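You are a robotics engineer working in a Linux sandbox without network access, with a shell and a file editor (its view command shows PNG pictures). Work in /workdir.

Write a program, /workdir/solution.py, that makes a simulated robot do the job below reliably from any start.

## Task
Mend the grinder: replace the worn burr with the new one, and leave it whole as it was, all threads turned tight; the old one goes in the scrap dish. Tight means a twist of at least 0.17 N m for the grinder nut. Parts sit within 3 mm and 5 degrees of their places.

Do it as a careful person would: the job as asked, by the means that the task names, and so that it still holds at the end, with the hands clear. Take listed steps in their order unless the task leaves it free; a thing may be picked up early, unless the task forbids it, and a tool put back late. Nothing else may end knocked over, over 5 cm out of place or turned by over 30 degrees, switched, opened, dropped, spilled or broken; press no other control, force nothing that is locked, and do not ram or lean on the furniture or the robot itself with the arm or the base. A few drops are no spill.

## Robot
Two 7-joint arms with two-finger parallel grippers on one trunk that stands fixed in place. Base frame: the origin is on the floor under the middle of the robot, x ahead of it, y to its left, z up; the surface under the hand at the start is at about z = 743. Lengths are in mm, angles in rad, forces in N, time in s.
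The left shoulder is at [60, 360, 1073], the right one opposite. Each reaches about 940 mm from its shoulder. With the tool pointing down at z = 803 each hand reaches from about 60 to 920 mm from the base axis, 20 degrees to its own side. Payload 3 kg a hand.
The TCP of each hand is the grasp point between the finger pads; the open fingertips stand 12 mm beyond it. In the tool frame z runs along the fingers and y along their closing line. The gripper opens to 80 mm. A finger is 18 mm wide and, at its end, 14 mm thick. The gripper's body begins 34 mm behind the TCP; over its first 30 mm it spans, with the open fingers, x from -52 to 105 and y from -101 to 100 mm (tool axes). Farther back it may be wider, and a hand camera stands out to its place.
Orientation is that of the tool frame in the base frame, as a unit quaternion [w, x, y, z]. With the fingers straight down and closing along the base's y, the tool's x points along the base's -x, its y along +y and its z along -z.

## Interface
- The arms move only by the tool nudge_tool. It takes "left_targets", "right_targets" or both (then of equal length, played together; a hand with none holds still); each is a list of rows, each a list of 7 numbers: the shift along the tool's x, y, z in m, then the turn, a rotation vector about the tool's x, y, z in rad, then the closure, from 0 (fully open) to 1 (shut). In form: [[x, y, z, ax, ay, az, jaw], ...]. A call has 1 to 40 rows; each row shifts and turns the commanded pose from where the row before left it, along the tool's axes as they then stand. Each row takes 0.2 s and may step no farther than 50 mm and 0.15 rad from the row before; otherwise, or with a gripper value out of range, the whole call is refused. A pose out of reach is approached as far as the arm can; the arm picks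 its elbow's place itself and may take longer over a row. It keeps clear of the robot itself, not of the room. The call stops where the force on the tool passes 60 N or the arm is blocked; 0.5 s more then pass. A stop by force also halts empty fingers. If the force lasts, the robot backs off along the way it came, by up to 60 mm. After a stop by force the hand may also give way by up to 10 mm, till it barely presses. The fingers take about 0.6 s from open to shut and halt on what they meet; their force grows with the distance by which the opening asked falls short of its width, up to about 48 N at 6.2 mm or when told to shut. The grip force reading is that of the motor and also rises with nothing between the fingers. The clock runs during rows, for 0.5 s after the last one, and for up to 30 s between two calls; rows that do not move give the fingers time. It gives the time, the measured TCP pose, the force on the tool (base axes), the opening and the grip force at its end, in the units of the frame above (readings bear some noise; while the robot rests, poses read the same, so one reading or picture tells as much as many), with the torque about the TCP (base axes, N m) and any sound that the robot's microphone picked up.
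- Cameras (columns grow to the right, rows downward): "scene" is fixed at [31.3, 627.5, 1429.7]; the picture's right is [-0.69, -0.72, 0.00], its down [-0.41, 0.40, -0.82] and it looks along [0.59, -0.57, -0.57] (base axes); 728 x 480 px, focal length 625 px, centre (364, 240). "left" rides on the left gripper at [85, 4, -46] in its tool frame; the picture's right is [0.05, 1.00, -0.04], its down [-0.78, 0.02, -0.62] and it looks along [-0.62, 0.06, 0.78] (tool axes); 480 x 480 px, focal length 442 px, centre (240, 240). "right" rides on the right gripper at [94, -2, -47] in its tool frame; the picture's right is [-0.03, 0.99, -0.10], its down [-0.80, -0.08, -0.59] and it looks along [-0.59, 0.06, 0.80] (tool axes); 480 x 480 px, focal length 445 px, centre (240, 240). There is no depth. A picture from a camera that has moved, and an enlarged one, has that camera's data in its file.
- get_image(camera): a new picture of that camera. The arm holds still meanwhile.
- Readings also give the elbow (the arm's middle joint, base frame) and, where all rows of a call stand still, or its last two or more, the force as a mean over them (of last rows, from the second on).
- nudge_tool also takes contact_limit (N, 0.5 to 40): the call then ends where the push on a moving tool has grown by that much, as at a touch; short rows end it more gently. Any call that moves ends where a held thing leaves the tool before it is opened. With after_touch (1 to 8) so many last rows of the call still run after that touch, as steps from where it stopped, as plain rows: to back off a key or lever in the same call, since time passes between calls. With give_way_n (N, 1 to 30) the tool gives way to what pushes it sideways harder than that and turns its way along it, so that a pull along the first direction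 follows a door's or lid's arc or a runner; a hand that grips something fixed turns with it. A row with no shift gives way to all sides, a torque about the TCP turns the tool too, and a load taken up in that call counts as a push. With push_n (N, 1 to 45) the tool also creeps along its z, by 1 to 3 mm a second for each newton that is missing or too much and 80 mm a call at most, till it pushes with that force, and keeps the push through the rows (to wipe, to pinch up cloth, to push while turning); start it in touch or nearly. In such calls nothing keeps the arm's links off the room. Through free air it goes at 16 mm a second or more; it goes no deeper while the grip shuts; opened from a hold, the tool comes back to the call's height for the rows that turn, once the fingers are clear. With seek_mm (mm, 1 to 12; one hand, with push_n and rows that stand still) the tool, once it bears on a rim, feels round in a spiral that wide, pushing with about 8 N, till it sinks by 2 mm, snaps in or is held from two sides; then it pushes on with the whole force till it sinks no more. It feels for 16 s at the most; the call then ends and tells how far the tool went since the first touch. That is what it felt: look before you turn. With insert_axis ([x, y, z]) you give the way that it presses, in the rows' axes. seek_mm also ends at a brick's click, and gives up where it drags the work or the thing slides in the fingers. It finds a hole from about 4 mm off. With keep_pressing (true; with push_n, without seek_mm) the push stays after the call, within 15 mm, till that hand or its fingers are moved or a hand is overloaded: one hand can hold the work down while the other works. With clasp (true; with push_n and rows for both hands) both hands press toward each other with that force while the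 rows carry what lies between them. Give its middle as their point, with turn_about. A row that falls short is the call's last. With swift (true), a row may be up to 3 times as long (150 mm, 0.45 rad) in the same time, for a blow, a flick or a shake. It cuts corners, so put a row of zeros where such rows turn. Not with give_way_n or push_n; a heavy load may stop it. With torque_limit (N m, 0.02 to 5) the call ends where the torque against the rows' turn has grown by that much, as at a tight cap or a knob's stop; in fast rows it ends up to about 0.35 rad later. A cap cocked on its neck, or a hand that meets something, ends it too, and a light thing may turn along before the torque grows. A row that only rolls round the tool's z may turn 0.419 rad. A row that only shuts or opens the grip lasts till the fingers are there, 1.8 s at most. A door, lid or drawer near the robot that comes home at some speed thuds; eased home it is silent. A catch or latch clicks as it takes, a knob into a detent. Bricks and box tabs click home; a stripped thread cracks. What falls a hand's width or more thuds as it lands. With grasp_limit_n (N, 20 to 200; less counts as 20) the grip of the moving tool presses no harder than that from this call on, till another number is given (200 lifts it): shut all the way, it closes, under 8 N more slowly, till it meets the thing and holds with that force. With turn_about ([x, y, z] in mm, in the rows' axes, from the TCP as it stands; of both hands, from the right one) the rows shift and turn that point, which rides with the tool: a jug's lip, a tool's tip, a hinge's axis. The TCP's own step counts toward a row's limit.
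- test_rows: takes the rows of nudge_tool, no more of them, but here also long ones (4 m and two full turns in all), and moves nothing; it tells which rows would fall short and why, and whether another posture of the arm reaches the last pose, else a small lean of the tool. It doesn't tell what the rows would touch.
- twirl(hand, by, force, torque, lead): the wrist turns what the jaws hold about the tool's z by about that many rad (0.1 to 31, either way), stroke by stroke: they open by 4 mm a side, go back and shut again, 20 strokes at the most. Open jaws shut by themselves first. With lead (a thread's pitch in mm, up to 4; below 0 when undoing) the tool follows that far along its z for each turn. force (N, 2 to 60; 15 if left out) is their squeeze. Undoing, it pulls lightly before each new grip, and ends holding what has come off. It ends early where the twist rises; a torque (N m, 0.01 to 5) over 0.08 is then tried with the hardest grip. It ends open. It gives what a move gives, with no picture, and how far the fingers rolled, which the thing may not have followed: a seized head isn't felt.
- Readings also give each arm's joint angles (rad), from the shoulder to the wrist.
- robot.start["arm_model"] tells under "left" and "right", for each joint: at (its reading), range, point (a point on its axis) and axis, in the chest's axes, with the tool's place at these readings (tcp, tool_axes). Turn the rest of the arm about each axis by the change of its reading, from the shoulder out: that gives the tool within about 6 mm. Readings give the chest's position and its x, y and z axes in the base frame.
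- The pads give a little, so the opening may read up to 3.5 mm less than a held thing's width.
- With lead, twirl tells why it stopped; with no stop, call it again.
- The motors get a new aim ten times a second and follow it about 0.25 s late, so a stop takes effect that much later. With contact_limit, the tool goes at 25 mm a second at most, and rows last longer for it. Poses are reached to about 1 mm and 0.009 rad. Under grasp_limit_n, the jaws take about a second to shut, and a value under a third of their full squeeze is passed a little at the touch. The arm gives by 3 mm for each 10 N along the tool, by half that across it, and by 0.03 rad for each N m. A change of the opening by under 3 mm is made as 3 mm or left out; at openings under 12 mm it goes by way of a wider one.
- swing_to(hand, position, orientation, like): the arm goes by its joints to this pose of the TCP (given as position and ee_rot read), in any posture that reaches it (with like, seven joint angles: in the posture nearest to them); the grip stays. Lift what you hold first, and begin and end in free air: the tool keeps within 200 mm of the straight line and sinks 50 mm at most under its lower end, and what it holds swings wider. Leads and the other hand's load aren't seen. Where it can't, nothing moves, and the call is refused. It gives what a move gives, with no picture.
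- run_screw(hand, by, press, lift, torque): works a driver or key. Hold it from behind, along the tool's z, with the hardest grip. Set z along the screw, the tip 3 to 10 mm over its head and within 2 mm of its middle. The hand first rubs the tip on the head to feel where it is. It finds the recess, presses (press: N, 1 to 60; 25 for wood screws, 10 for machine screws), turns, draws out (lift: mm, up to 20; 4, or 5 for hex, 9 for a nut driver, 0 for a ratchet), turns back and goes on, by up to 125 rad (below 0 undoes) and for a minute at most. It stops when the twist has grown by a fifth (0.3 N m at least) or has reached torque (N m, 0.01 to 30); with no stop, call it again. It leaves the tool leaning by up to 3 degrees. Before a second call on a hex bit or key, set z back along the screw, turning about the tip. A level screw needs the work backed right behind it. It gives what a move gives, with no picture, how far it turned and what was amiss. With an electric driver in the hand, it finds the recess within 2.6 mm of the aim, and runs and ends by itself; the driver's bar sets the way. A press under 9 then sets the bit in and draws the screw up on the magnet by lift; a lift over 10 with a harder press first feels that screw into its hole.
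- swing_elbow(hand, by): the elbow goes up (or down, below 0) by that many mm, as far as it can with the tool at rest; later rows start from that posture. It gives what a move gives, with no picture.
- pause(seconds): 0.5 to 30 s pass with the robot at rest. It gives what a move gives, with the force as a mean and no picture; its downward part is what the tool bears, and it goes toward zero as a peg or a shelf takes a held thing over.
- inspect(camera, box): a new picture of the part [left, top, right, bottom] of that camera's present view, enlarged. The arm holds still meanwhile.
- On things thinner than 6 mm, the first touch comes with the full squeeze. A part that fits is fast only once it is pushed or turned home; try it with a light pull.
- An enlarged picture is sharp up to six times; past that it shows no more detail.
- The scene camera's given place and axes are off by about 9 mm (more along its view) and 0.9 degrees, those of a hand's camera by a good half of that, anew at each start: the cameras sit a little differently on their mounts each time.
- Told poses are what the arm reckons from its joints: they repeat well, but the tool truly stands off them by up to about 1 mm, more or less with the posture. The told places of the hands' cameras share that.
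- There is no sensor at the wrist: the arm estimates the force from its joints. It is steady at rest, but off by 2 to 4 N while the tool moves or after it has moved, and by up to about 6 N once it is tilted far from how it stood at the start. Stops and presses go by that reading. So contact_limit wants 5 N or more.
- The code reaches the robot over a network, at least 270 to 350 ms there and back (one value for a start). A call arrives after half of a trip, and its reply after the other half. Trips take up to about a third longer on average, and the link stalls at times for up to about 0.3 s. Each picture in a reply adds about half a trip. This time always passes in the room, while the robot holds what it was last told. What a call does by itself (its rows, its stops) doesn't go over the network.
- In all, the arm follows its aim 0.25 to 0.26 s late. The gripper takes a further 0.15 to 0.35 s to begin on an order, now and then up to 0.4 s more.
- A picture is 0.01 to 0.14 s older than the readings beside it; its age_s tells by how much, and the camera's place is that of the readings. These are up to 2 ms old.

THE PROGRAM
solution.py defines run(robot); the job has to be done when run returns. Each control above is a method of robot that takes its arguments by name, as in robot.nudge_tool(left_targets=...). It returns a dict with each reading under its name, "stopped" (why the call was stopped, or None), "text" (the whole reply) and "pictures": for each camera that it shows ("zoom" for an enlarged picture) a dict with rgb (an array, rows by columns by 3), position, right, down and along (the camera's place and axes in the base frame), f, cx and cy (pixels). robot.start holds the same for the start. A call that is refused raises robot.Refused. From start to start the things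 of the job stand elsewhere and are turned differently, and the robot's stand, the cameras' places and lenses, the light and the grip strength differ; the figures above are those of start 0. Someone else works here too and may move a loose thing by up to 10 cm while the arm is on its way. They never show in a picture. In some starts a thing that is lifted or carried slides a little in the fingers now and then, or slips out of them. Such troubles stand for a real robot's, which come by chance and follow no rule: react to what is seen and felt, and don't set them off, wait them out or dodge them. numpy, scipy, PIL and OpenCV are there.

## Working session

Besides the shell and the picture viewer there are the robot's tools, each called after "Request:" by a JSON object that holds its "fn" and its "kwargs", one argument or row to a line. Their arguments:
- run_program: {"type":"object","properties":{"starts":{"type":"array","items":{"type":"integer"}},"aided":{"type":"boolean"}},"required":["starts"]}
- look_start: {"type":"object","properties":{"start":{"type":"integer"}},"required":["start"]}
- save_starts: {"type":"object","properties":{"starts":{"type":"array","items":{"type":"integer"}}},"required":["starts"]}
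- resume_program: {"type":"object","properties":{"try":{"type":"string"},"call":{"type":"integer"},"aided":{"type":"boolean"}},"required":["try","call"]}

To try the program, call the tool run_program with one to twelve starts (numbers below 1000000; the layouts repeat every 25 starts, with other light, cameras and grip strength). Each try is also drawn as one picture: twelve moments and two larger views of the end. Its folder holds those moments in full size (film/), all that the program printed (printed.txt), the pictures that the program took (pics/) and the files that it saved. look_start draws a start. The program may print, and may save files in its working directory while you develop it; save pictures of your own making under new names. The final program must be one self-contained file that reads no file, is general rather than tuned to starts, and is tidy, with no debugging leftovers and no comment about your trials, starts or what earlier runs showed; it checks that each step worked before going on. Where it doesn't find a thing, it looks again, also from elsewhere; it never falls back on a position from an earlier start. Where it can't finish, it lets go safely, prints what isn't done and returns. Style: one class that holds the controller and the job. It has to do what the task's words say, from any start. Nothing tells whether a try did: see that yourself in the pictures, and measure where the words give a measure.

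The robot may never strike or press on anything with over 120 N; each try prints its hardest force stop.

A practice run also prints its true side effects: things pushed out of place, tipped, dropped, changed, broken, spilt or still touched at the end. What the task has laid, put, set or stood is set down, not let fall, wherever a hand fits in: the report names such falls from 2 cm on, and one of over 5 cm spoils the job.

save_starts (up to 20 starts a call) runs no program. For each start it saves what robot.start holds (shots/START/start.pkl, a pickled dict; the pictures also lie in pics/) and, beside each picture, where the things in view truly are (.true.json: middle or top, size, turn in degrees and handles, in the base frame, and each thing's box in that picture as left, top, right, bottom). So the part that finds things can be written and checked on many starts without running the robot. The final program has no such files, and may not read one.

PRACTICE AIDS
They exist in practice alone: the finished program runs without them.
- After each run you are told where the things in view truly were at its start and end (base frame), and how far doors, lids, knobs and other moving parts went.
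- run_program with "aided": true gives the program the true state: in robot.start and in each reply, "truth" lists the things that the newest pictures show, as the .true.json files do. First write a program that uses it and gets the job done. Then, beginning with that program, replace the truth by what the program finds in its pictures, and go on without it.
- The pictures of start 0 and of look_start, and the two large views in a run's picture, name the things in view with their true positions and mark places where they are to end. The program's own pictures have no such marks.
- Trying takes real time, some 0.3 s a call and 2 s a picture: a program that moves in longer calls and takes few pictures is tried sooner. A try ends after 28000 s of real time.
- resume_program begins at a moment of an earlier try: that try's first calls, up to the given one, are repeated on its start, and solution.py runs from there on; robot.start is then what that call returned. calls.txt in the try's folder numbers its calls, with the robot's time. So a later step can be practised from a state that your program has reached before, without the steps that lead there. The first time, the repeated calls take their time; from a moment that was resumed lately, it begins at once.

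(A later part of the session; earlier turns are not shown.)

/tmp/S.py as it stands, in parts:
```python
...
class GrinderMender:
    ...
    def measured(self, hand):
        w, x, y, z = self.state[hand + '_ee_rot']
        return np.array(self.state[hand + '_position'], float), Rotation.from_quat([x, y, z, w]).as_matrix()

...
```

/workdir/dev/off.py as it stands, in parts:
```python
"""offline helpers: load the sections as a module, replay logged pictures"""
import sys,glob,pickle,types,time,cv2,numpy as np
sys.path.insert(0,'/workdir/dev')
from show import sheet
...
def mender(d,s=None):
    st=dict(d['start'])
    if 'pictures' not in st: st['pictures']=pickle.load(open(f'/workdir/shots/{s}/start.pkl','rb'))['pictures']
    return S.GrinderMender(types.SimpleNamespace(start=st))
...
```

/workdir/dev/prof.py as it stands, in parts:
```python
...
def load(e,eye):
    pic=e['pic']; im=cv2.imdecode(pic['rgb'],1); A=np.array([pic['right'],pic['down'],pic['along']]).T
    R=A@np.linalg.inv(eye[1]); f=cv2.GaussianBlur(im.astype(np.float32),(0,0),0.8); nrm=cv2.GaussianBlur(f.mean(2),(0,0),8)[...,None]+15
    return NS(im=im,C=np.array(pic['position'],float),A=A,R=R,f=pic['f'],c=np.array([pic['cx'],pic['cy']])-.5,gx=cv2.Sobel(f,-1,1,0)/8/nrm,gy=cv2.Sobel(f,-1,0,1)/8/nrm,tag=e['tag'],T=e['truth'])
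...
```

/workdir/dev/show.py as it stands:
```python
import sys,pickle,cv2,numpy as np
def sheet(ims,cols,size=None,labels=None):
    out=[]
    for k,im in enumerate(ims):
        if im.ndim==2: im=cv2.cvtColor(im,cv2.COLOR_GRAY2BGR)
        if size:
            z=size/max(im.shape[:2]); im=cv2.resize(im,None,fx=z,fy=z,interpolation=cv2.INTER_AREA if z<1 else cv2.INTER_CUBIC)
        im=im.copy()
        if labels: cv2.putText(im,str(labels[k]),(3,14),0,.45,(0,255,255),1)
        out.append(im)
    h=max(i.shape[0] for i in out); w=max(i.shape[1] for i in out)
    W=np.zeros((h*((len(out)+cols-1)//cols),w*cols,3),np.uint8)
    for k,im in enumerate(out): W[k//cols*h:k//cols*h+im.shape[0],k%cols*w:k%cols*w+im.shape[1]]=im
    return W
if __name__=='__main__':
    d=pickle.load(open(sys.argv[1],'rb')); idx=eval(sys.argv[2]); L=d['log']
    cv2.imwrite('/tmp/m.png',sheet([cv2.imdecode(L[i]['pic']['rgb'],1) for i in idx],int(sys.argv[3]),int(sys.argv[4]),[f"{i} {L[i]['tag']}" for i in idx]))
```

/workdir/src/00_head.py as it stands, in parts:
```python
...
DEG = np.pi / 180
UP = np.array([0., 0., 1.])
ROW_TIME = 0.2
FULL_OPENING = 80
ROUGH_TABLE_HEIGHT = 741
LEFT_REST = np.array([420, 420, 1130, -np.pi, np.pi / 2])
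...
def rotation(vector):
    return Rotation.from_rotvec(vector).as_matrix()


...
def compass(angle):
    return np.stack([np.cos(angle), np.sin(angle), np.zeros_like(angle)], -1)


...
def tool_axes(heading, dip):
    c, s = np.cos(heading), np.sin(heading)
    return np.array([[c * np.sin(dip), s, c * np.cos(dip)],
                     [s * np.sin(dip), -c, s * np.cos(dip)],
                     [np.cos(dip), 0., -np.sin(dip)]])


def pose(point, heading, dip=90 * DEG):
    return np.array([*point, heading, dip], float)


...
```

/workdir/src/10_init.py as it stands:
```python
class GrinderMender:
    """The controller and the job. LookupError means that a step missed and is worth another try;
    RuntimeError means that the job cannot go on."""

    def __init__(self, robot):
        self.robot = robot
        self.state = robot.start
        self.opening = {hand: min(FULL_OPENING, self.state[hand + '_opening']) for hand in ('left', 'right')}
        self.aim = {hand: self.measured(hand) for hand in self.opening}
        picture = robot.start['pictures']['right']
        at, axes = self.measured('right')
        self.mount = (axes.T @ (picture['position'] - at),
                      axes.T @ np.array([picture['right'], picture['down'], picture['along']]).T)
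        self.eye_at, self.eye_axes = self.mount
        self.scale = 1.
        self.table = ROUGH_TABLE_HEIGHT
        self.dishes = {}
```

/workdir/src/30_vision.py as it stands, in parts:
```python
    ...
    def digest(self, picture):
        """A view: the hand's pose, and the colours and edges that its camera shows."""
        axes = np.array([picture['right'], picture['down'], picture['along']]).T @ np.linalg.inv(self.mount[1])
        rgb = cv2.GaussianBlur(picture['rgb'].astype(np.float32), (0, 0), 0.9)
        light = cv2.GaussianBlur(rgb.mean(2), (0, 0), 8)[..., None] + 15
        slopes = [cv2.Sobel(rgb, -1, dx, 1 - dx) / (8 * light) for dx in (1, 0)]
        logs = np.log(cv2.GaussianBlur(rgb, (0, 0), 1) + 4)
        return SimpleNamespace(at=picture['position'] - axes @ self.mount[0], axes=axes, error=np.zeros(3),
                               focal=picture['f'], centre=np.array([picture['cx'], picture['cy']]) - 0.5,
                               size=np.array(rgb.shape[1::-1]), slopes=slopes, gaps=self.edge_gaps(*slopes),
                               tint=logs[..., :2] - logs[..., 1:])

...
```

View /tmp/m.png

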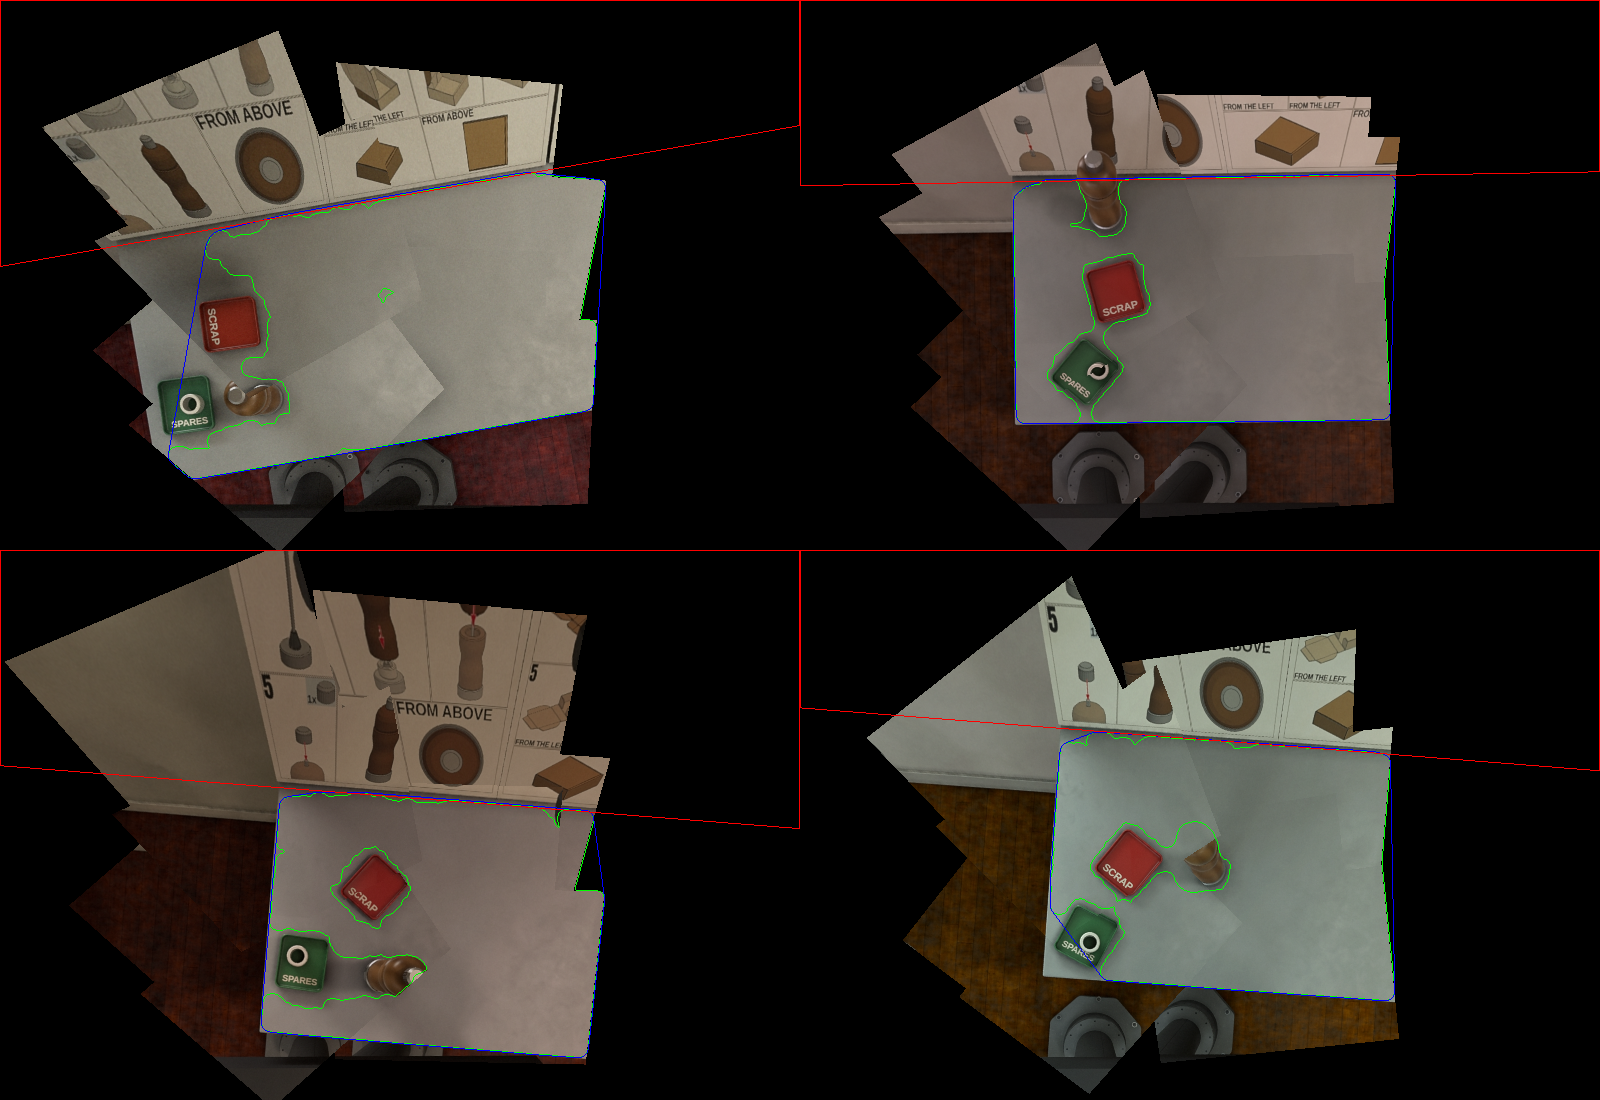

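```bash
cd /workdir && cat > /tmp/t2.py <<'EOF'
import cv2,numpy as np
out=[]
for s in range(35):
    im=cv2.imread(f'shots/{s}/pics/000_right.png').astype(np.float32); f=cv2.GaussianBlur(im,(0,0),.9)
    g=np.sqrt((cv2.Sobel(f,-1,1,0)**2+cv2.Sobel(f,-1,0,1)**2).sum(2))/8; L=f.mean(2)
    q=np.percentile(L,[10,50,90]); 
    out.append(f"{s}: L{q.round().astype(int)} g30 {np.percentile(g,30):.2f} dark {np.percentile(g[L<np.percentile(L,30)],30):.2f} bright {np.percentile(g[L>np.percentile(L,70)],30):.2f}")
for a,b in zip(out[::2],out[1::2]): print(a,' | ',b)
EOF
python /tmp/t2.py
```

```text
0: L[ 76 136 162] g30 1.22 dark 1.40 bright 1.16  |  1: L[39 89 99] g30 0.90 dark 1.20 bright 0.87
2: L[ 65 116 147] g30 0.78 dark 1.02 bright 0.75  |  3: L[ 56  96 121] g30 0.57 dark 0.76 bright 0.57
4: L[ 73 100 137] g30 0.49 dark 0.55 bright 0.51  |  5: L[ 58 101 120] g30 0.70 dark 0.86 bright 0.66
6: L[ 53  96 134] g30 0.52 dark 0.81 bright 0.53  |  7: L[ 57 110 142] g30 0.57 dark 0.66 bright 0.56
8: L[ 53 126 159] g30 0.59 dark 0.84 bright 0.53  |  9: L[ 59  93 138] g30 1.12 dark 1.28 bright 1.13
10: L[ 68 129 158] g30 1.29 dark 1.47 bright 1.26  |  11: L[ 71  94 128] g30 0.74 dark 0.81 bright 0.79
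12: L[ 52 104 142] g30 1.09 dark 1.18 bright 1.01  |  13: L[ 57 113 135] g30 0.69 dark 1.06 bright 0.64
14: L[27 87 95] g30 0.69 dark 1.30 bright 0.61  |  15: L[ 84 128 151] g30 0.45 dark 0.58 bright 0.44
16: L[ 78 114 135] g30 0.42 dark 0.50 bright 0.43  |  17: L[101 131 168] g30 0.61 dark 0.67 bright 0.64
18: L[ 63 118 149] g30 0.58 dark 0.69 bright 0.55  |  19: L[ 66  95 164] g30 0.68 dark 0.79 bright 0.77
20: L[ 65  98 143] g30 0.83 dark 0.90 bright 0.84  |  21: L[ 29 102 116] g30 0.53 dark 1.37 bright 0.43
22: L[ 99 123 163] g30 0.61 dark 0.71 bright 0.61  |  23: L[ 55 104 122] g30 1.06 dark 1.28 bright 1.03
24: L[ 63  94 131] g30 0.76 dark 0.84 bright 0.79  |  25: L[ 53  98 145] g30 0.68 dark 0.72 bright 0.64
26: L[ 82 103 133] g30 0.84 dark 0.92 bright 0.86  |  27: L[ 61 131 153] g30 0.50 dark 0.82 bright 0.46
28: L[ 53  96 142] g30 0.91 dark 1.15 bright 0.91  |  29: L[ 62  92 115] g30 1.14 dark 1.26 bright 1.16
30: L[ 61 114 153] g30 1.16 dark 1.22 bright 1.19  |  31: L[ 67 108 155] g30 0.54 dark 0.69 bright 0.55
32: L[ 67 123 165] g30 1.24 dark 1.44 bright 1.25  |  33: L[ 66 137 184] g30 0.58 dark 0.76 bright 0.49
```

```bash
cd /workdir && cat > /tmp/t2.py <<'EOF'
import sys; sys.path.insert(0,'/workdir/dev')
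from off import *
from scipy.spatial.transform import Rotation
ims=[]; pins=[]
def tool(st,h):
    w,x,y,z=st[h+'_ee_rot']; return np.array(st[h+'_position']),Rotation.from_quat([x,y,z,w]).as_matrix()
for s in range(35):
    st=pickle.load(open(f'shots/{s}/start.pkl','rb'))
    for h in ('left','right'):
        p,R=tool(st,h); c=st['pictures'][h]; pins.append([*(R.T@(c['position']-p)),*(R.T@c['along'])])
        if h=='left' and s in (1,2,7,11,20,24) or h=='right' and s in (8,18,19,22,28,30):
            sc=st['pictures']['scene']; A=np.array([sc['right'],sc['down'],sc['along']]).T
            pr=lambda P:(lambda d:d[...,:2]/d[...,2:]*sc['f']+[sc['cx'],sc['cy']])((P-sc['position'])@A)
            mid=pr(p+R@[40,0,-50]); z=400/(230*sc['f']/((p-sc['position'])@A[:,2]))
            im=cv2.warpAffine(np.clip(sc['rgb'][...,::-1]**.7*6,0,255).astype(np.uint8),np.array([[z,0,200-z*mid[0]],[0,z,200-z*mid[1]]]),(400,400),flags=cv2.INTER_CUBIC)
            q=lambda P:tuple(np.round((pr(P)-mid)*z+200).astype(int))
            cv2.circle(im,q(c['position']),3,(0,0,255),-1); cv2.line(im,q(c['position']),q(c['position']+20*c['along']),(0,0,255),1)
            for P in ([0,47,12],[0,-47,12],[16,101,-35],[16,-101,-35],[-16,101,-35],[-16,-101,-35]): cv2.circle(im,q(p+R@P),2,(0,255,0),-1)
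            cv2.putText(im,f"{s} {np.round(pins[-1][:3])}",(3,14),0,.45,(0,255,255),1); ims.append(im)
pins=np.array(pins); print(pins.min(0),pins.mean(0),pins.max(0))
cv2.imwrite('/tmp/m.png',sheet(ims,4))
EOF
python /tmp/t2.py
```

```text
[ 83.3   -6.6  -49.9   -0.63  -0.07   0.77] [ 88.96  -0.8  -45.63  -0.56  -0.01   0.82] [ 96.22   6.41 -41.8   -0.49   0.07   0.87]
```

View /tmp/m.png

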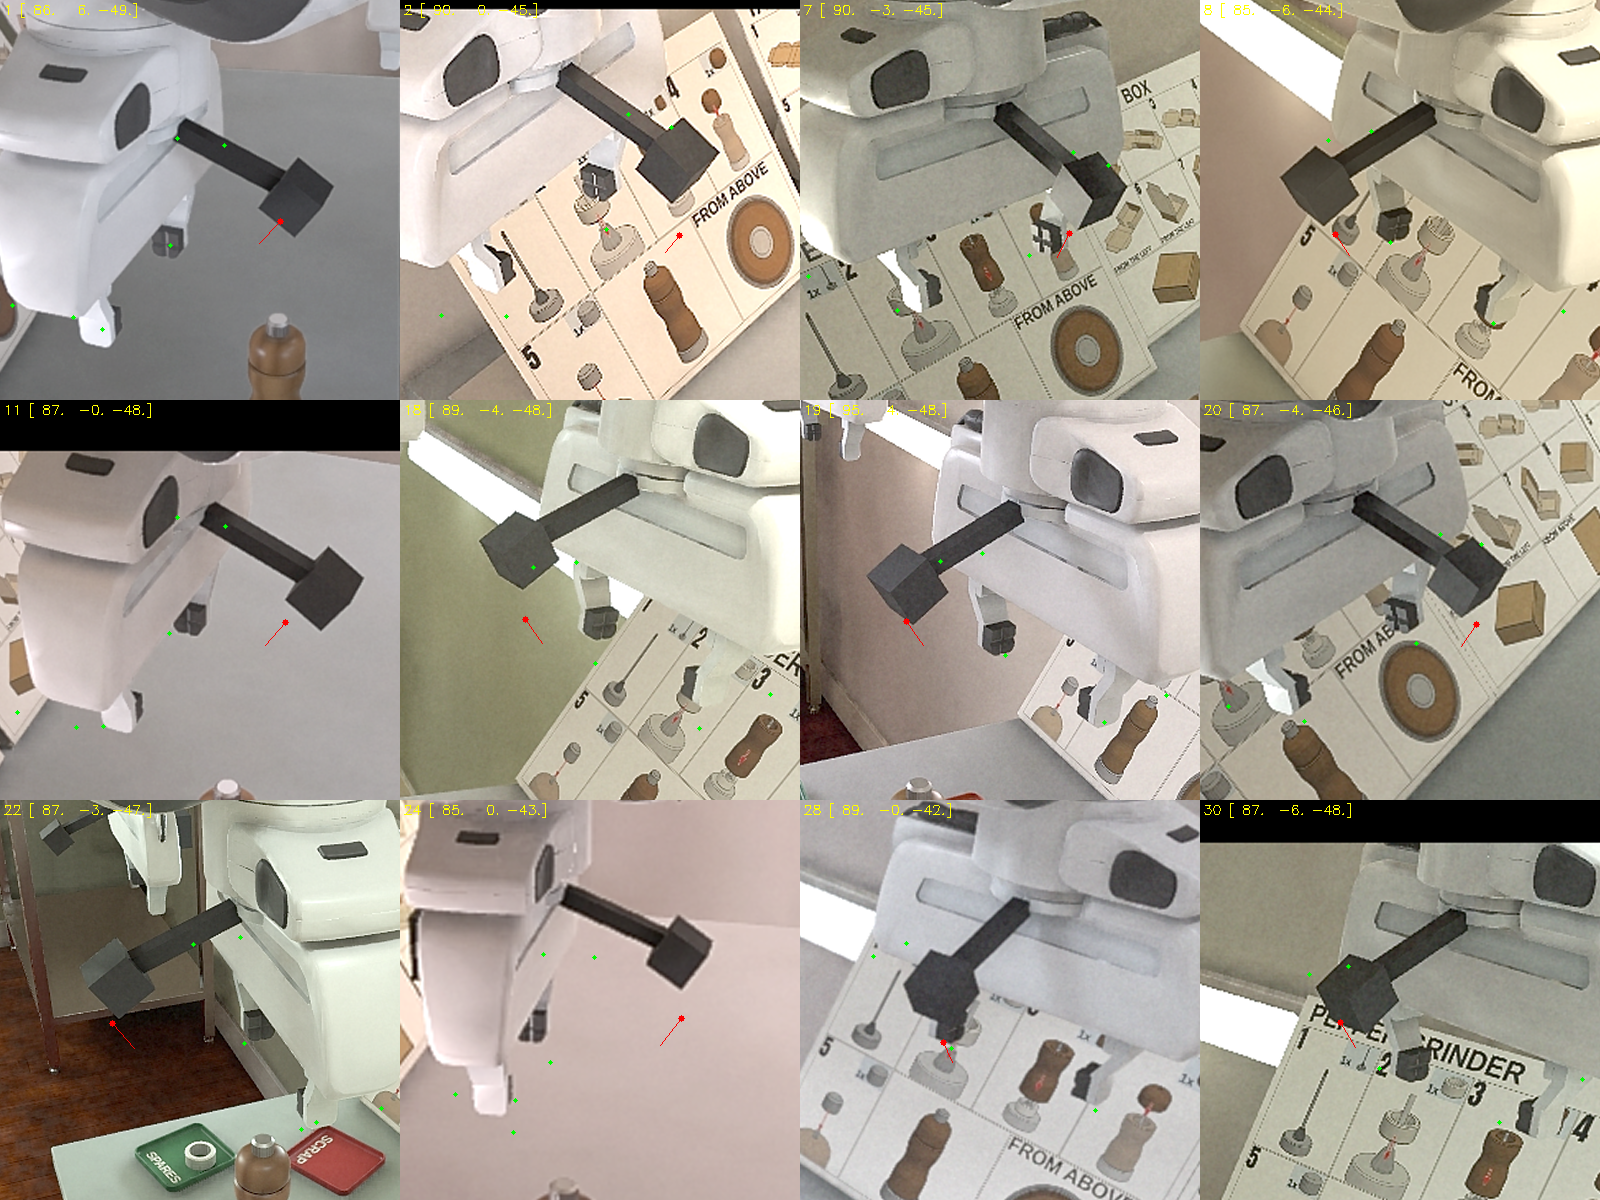

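```bash
cd /workdir && cat > src/20_motion.py <<'EOF'
    # ---------------------------------------------------------------- moving the hands

    def measured(self, hand):
        w, x, y, z = self.state[hand + '_ee_rot']
        return np.array(self.state[hand + '_position'], float), Rotation.from_quat([x, y, z, w]).as_matrix()

    def from_shoulder(self, hand, point):
        """The compass direction and level distance of a point from a hand's shoulder."""
        offset = np.asarray(point)[..., :2] - self.robot.start['arm_model'][hand]['point'][0][:2]
        return np.arctan2(offset[..., 1], offset[..., 0]), np.linalg.norm(offset, axis=-1)

    def here(self, hand='right'):
        """The pose that a hand was last sent to; the heading counts how far the wrist is wound."""
        at, axes = self.aim[hand]
        joints = self.state[hand + '_joint angles']
        wound = self.from_shoulder(hand, at)[0] + SIDE[hand] * (np.pi - joints[6] - 0.8 * joints[4])
        heading = np.arctan2(axes[0, 1], -axes[1, 1])
        heading += 2 * np.pi * np.round((wound - heading) / (2 * np.pi))
        return pose(at, heading, np.arctan2(-axes[2, 2], axes[2, 0]))

    def jaw(self, hand):
        return float(1 - self.opening[hand] / FULL_OPENING)

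    def rows(self, hand, path, step, turn):
        """Rows that lead a hand through the poses of a path, rounded as the robot takes them."""
        (at, axes), last, rows = self.aim[hand], self.here(hand), []
        for goal in path:
            change = goal - last
            count = int(np.ceil(max(np.linalg.norm(change[:3]) / step, np.hypot(*change[3:]) / turn, 1)))
            for between in np.linspace(last, goal, count + 1)[1:]:
                shift = np.round(axes.T @ (between[:3] - at), 1)
                spin = Rotation.from_matrix(axes.T @ tool_axes(*between[3:])).as_rotvec()
                spin = np.round(spin / max(1, np.linalg.norm(spin) / (1.1 * turn)), 4)
                rows.append([*(shift / 1000).tolist(), *spin.tolist(), self.jaw(hand)])
                at, axes = at + axes @ shift, axes @ rotation(spin)
            last = goal
        return rows

    def nudge(self, hand, rows, **options):
        """Play rows and keep track of where they aim. Tells whether the hand was stopped."""
        self.state = self.robot.nudge_tool(**{hand + '_targets': rows}, **options)
        self.opening[hand] = FULL_OPENING * (1 - rows[-1][6])
        at, axes = self.aim[hand]
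        for row in rows:
            at, axes = at + 1000 * axes @ row[:3], axes @ rotation(row[3:6])
        stopped = self.state['stopped']
        short = not stopped and 'out of reach' in self.state['text']
        self.aim[hand] = self.measured(hand) if stopped or short else (at, axes)
        if self.held and hand == 'right':
            self.check_hold()
        if short and np.linalg.norm(self.aim[hand][0] - at) + 100 * np.abs(self.aim[hand][1] - axes).max() > 4:
            raise LookupError(f'the {hand} arm fell short')
        return bool(stopped)

    def go(self, *path, hand='right', speed=200):
        """Move through free air."""
        rows = self.rows(hand, path, speed * ROW_TIME, 0.13)
        for first in range(0, len(rows), 40):
            if self.nudge(hand, rows[first:first + 40]):
                raise LookupError(f"the {hand} arm was stopped: {self.state['stopped']}")
        (at, axes), (true_at, true_axes) = self.aim[hand], self.measured(hand)
        share = 0.4 if np.linalg.norm(true_at - at) < 1.5 else 1
        self.aim[hand] = (at + share * (true_at - at),
                          axes @ rotation(share * Rotation.from_matrix(axes.T @ true_axes).as_rotvec()))

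    def creep(self, *path, hand='right', limit=9, speed=25):
        """Move slowly till something is felt. Gives the distance that is left."""
        rows = self.rows(hand, path, speed * ROW_TIME, 0.05)
        for first in range(0, len(rows), 40):
            if self.nudge(hand, rows[first:first + 40], contact_limit=limit):
                break
        return np.linalg.norm(self.measured(hand)[0] - path[-1][:3])

    def grip(self, opening, hand='right', **options):
        self.opening[hand] = min(opening, FULL_OPENING)
        self.nudge(hand, [[0.] * 6 + [self.jaw(hand)]], **options)
        return self.state[hand + '_opening']

    def in_reach(self, path, hand='right'):
        try:
            reply = self.robot.test_rows(**{hand + '_targets': self.rows(hand, path, 1000, 0.45)})
        except self.robot.Refused:
            return False
        return 'fall short' not in reply['text']

EOF
python - <<'EOF'
p='/workdir/src/00_head.py'; s=open(p).read()
s=s.replace("ROW_TIME = 0.2\n","SIDE = {'left': -1, 'right': 1}\nROW_TIME = 0.2\n")
open(p,'w').write(s)
p='/workdir/src/10_init.py'; s=open(p).read()
s=s.replace("        self.dishes = {}\n","        self.dishes = {}\n        self.held = None\n")
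open(p,'w').write(s)
p='/workdir/src/30_vision.py'; s=open(p).read()
s=s.replace("""        light = cv2.GaussianBlur(rgb.mean(2), (0, 0), 8)[..., None] + 15
        slopes = [cv2.Sobel(rgb, -1, dx, 1 - dx) / (8 * light) for dx in (1, 0)]
""","""        slopes = np.array([cv2.Sobel(rgb, -1, dx, 1 - dx) / 8 for dx in (1, 0)])
        grain = np.percentile(np.sqrt((slopes ** 2).sum((0, 3))), 30)
        slopes /= np.maximum(cv2.GaussianBlur(rgb.mean(2), (0, 0), 8) + 15, 100 * grain)[..., None]
""")
open(p,'w').write(s)
EOF
cat > dev/reach.py <<'EOF'

def run(robot):
    import pickle,time
    m=GrinderMender(robot); m.go(LEFT_REST,hand='left'); out={}; t0=time.time()
    k=int(abs(robot.start['right_position'][0])*10)
    b=25*DEG; S0=np.array([60,-360,741.])
    m.go(pose(S0+compass(b)*520+UP*260,b+180*DEG))
    for r in (370,450,560,680,800):
        for dip,z in ((12,70),(22,36),(32,24),(46,24),(65,20),(90,16),(120,18)):
            line=''
            for h in range(0,421,20):
                P=S0+compass(b)*r
                path=[pose(S0+compass(b)*520+UP*260,b+h*DEG,dip*DEG),pose(P+UP*200,b+h*DEG,dip*DEG),pose(P+UP*z,b+h*DEG,dip*DEG)]
                t=robot.test_rows(right_targets=m.rows('right',path,1000,.45))['text']; out[r,dip,h]=t
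                line+=' .  ' if 'fall short' in t else f'{h:3d} '
            open('reach.txt','a').write(f'{r} {dip:3d}: {line}\n')
    print(time.time()-t0); pickle.dump(out,open('reach.pkl','wb'))
EOF
cat src/[0-8]*.py dev/reach.py > solution.py
```

```text
(no output)
```

Request:
{"fn": "run_program", "kwargs": {
  "starts": [0],
  "aided": true
}}

```text
start 0: the program ran to its end; ended at 265 s after 772 calls; force stops 0; side effects: none; picture: runs/022_start0/film.png
truly, at the start (base frame, mm): grinder foot middle [401.0, 61.0, 821.0], turned -144.0 degrees; burr middle [390.0, 204.0, 756.0], turned -31.0 degrees; grinder barrel middle [401.0, 61.0, 810.0], turned -144.0 degrees; grinder head middle [401.0, 61.0, 870.0], turned -144.0 degrees; grinder nut middle [401.0, 62.0, 899.0], turned -78.0 degrees; mill scrap top [549.0, 132.0, 747.0], turned -172.0 degrees; box leaflet middle [923.0, -259.0, 880.0], turned -80.0 degrees; scrap dish middle [549.0, 132.0, 749.0], turned -172.0 degrees; spares dish middle [388.0, 219.0, 749.0], turned -82.0 degrees; grinder leaflet middle [848.0, 169.0, 880.0], turned -80.0 degrees
truly, at the end (base frame, mm): grinder foot middle [401.0, 61.0, 821.0], turned -144.0 degrees; burr middle [390.0, 204.0, 756.0], turned -31.0 degrees; grinder barrel middle [401.0, 61.0, 810.0], turned -144.0 degrees; grinder head middle [401.0, 61.0, 870.0], turned -144.0 degrees; grinder nut middle [401.0, 62.0, 899.0], turned -78.0 degrees; mill scrap top [549.0, 132.0, 747.0], turned -172.0 degrees; scrap dish middle [549.0, 132.0, 749.0], turned -172.0 degrees; spares dish middle [388.0, 219.0, 749.0], turned -82.0 degrees; box leaflet middle [923.0, -259.0, 880.0], turned -80.0 degrees
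271.0941700935364
```

```bash
cd /workdir && cat runs/022_start0/reach.txt; cp runs/022_start0/reach.* data/; python - <<'EOF'
import pickle
o=pickle.load(open('/workdir/runs/022_start0/reach.pkl','rb'))
for k in [(560,22,0),(560,22,160),(560,120,80),(800,46,120),(370,90,180)]: print(k,o[k][:420])
EOF
```

```text
370  12:  .   20  40  60  80 100 120 140 160 180 200 220 240 260 280 300 320  .   .   .  400 420 
370  22:  .   20  40  60  80 100 120 140 160 180 200 220 240 260 280 300 320 340  .   .  400 420 
370  32:  .   20  40  60  80 100 120 140 160 180 200 220 240 260 280 300 320 340  .   .  400  .  
370  46:  .   20  40  60  80 100 120 140 160 180 200 220 240 260 280 300 320 340  .  380  .   .  
370  65:  .   20  40  60  80 100 120 140 160 180 200 220 240 260 280 300 320 340 360  .   .  420 
370  90:  .   20  40  60  80 100 120 140 160 180 200 220 240 260 280 300 320 340 360 380 400 420 
370 120:  .   20  40  60  80 100 120 140 160 180 200 220 240 260 280 300 320 340 360 380 400 420 
450  12:  .   20  40  60  80 100 120 140 160 180 200 220 240 260 280 300 320 340  .   .  400 420 
450  22:  .   20  40  60  80 100 120 140 160 180 200 220 240 260 280 300 320 340  .   .  400 420 
450  32:  .   20  40  60  80 100 120 140 160 180 200 220 240 260 280 300 320 340  .   .  400  .  
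450  46:   0  20  40  60  80 100 120 140 160 180 200 220 240 260 280 300 320 340 360 380 400  .  
450  65:  .   20  40  60  80 100 120 140 160 180 200 220 240 260 280 300 320 340 360 380 400 420 
450  90:  .   20  40  60  80 100 120 140 160 180 200 220 240 260 280 300 320 340 360 380 400 420 
450 120:  .   20  40  60  80 100 120 140 160 180 200 220 240 260 280 300 320 340 360 380 400 420 
560  12:  .   20  40  60  80 100 120 140  .   .   .  220 240 260 280 300 320 340  .   .  400  .  
560  22:  .   20  40  60  80 100 120 140 160  .  200 220 240 260 280 300 320 340  .   .  400  .  
560  32:  .   20  40  60  80 100 120 140 160 180 200 220 240 260 280 300 320 340  .  380 400  .  
560  46:   0  20  40  60  80 100 120 140 160 180 200 220 240 260 280 300 320 340 360 380 400  .  
560  65:  .   20  40  60  80 100 120 140 160 180 200 220 240 260 280 300 320 340 360 380 400 420 
560  90:  .   20  40  60  80 100 120 140 160 180 200 220 240 260 280 300 320 340 360 380 400 420 
560 120:  .   .   40  60  80 100 120 140 160 180 200 220 240 260 280 300 320 340 360 380 400 420 
680  12:  .   20  40  60  80 100  .   .   .   .   .   .   .  260 280 300 320 340  .   .  400  .  
680  22:  .   20  40  60  80 100  .   .   .   .   .   .   .  260 280 300 320 340  .   .  400  .  
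680  32:  .   20  40  60  80 100  .   .   .   .   .   .   .  260 280 300 320 340  .  380 400  .  
680  46:   0  20  40  60  80 100 120  .   .   .   .   .  240 260 280 300 320 340 360 380 400  .  
680  65:  .   20  40  60  80 100 120 140 160 180 200 220 240 260 280 300 320 340 360 380 400  .  
680  90:  .   .   40  60  80 100 120 140 160 180 200 220 240 260 280 300 320 340 360 380 400 420 
680 120:  .   .   .   60  80 100 120 140 160 180 200 220 240 260 280 300 320 340 360 380 400 420 
800  12:  .   20  40  60  .   .   .   .   .   .   .   .   .   .   .  300 320 340  .   .   .   .  
800  22:  .   20  40  60  .   .   .   .   .   .   .   .   .   .   .  300 320 340  .   .   .   .  
800  32:   0  20  40  60  .   .   .   .   .   .   .   .   .   .   .  300 320 340 360 380  .   .  
800  46:  .   20  40  60  80  .   .   .   .   .   .   .   .   .  280 300 320 340 360 380 400  .  
800  65:  .   .   40  60  80  .   .   .   .   .   .   .   .   .  280 300 320 340 360 380 400  .  
800  90:  .   .   .   60  80 100 120 140 160 180 200 220 240 260 280 300 320 340 360 380 400  .  
800 120:  .   .   .   .   .  100 120 140 160 180 200 220 240 260  .   .   .   .   .   .   .   .  
(560, 22, 0) right hand would fall short: row 9, 10 (row 9: joint 5 at its end (1 is at the shoulder); short by 7.0 mm and 0.0 rad; no clear posture reaches the last pose from here; it does with the tool turned by [0.087, 0.035, 0.244] rad about the base axes)
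(560, 22, 160) every row is in reach
(560, 120, 80) every row is in reach
(800, 46, 120) right hand would fall short: row 4, 5 (row 4: the arm is stretched; short by 89.0 mm and 0.0 rad; no clear posture reaches the last pose from here)
(370, 90, 180) every row is in reach
```

```bash
cd /workdir && ls runs/020_start0 runs/020_start0/pics | head -20; cat runs/020_start0/pics/$(ls runs/020_start0/pics | grep json | sed -n 6p); echo; head -c 700 runs/020_start0/calls.txt; echo; grep -n "STOP" runs/020_start*/printed.txt | cut -c1-330 | head -5; grep -h "\['" runs/020_start*/printed.txt | cut -c1-250 | sort | uniq -c | sort -rn | head -8
```

```text
runs/020_start0:
calls.txt
film
film.png
log.pkl
pics
printed.txt
solution.py

runs/020_start0/pics:
000_left.json
000_left.png
000_right.json
000_right.png
000_scene.json
000_scene.png
003_right.json
003_right.png
006_right.json
006_right.png
{"position": [386.5, -50.6, 1211.9], "right": [-0.6846, 0.7249, 0.0768], "down": [0.7233, 0.6624, 0.1955], "along": [0.0909, 0.1894, -0.9777], "f": 444.7, "cx": 240.0, "cy": 240.0, "age_s": 0.035}
1 2.5 s nudge_tool
2 4.7 s nudge_tool
3 5.1 s get_image
4 7.1 s nudge_tool
5 7.4 s get_image
6 10.4 s nudge_tool
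7 10.7 s get_image
8 12.7 s nudge_tool
9 13.2 s get_image
10 15.6 s nudge_tool
11 15.9 s get_image
12 22.3 s nudge_tool
13 22.6 s get_image
14 26.5 s nudge_tool
15 26.8 s get_image
16 30.6 s nudge_tool
17 30.9 s get_image
18 34.1 s nudge_tool
19 34.4 s get_image
20 37.7 s nudge_tool
21 38.1 s get_image
22 40.1 s nudge_tool
23 40.4 s get_image
24 40.9 s inspect
25 47.5 s nudge_tool
26 47.9 s test_rows
27 53.2 s nudge_tool
28 53.6 s get_image
29 58.6 s nudge_tool
30 60.5 s nudge_tool
31 61.7 s nudge_tool
32 63.3 s nudge_tool
33 63.7 s get_image
34 67.3 s nudge_tool
35 67.6 s test_ro
runs/020_start0/printed.txt:155:[245.5] nudge err [0. 0. 0.] r [ 563.6 -269.   772.7] [231.  90.] F [0.1, -0.1, -0.6] Tz 0.08 op 54.3 47.6 J [ 0.3  0.5 -0.1  2.3  0.1  0.3 -0.8] STOP stopped in row 10 (right hand): the force on the tool changed by as much as was asked; the commanded pose now 
runs/020_start0/printed.txt:175:[278.1] nudge err [0. 0. 0.] r [ 401.1 -108.6  788.9] [111.  12.] F [1.7, 4.1, 0.0] Tz 0.8 op 53.0 48.0 J [0.2 0.6 0.  2.3 1.4 1.4 0.2] STOP stopped in row 9 (right hand): the force on the tool changed by as much as was asked; the commanded pose now l
runs/020_start13/printed.txt:137:[224.3] nudge err [0. 0. 0.] r [ 509.3 -492.8  777.1] [215.  90.] F [-2.2, 0.9, 1.6] Tz 0.21 op 56.8 51.6 J [ 0.1  0.4 -0.3  2.5  0.5  0.3 -1.2] STOP stopped in row 10 (right hand): the force on the tool changed by as much as was asked; the commanded pose now 
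runs/020_start13/printed.txt:157:[257.8] nudge err [0. 0. 0.] r [ 346.9 -330.   793.7] [95. 12.] F [-0.4, 0.5, 4.1] Tz -0.01 op 55.7 51.6 J [ 0.   0.6 -0.5  2.5  1.2  1.6 -0.1] STOP stopped in row 9 (right hand): the force on the tool changed by as much as was asked; the commanded pose now l
runs/020_start17/printed.txt:119:[209.1] nudge err [0. 0. 0.] r [ 715.9 -553.3  775.3] [195.  90.] F [0.0, -0.5, 1.0] Tz 0.03 op 54.8 48.1 J [-0.2  0.8 -0.1  1.6  0.1  0.7 -0.6] STOP stopped in row 10 (right hand): the force on the tool changed by as much as was asked; the commanded pose now 
      1       ['right hand out of reach, approached as far as the arm can: row 8 (row 8: the arm is stretched; short by 4.0 mm and 0.087 rad)', "right joints allow a turn about the tool's z of: [0.698, -4.887]"]
      1       ['right hand out of reach, approached as far as the arm can: row 1 (row 1: the arm is stretched; short by 6.0 mm and 0.122 rad)', "right joints allow a turn about the tool's z of: [0.698, -4.887]"]
      1       ['right hand out of reach, approached as far as the arm can: row 1 (row 1: the arm is stretched; short by 6.0 mm and 0.105 rad)', "right joints allow a turn about the tool's z of: [0.698, -4.887]"]
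      1       ['right hand out of reach, approached as far as the arm can: row 1 (row 1: the arm is stretched; short by 4.0 mm and 0.0 rad)', "right joints allow a turn about the tool's z of: [1.396, -4.363]"]
```

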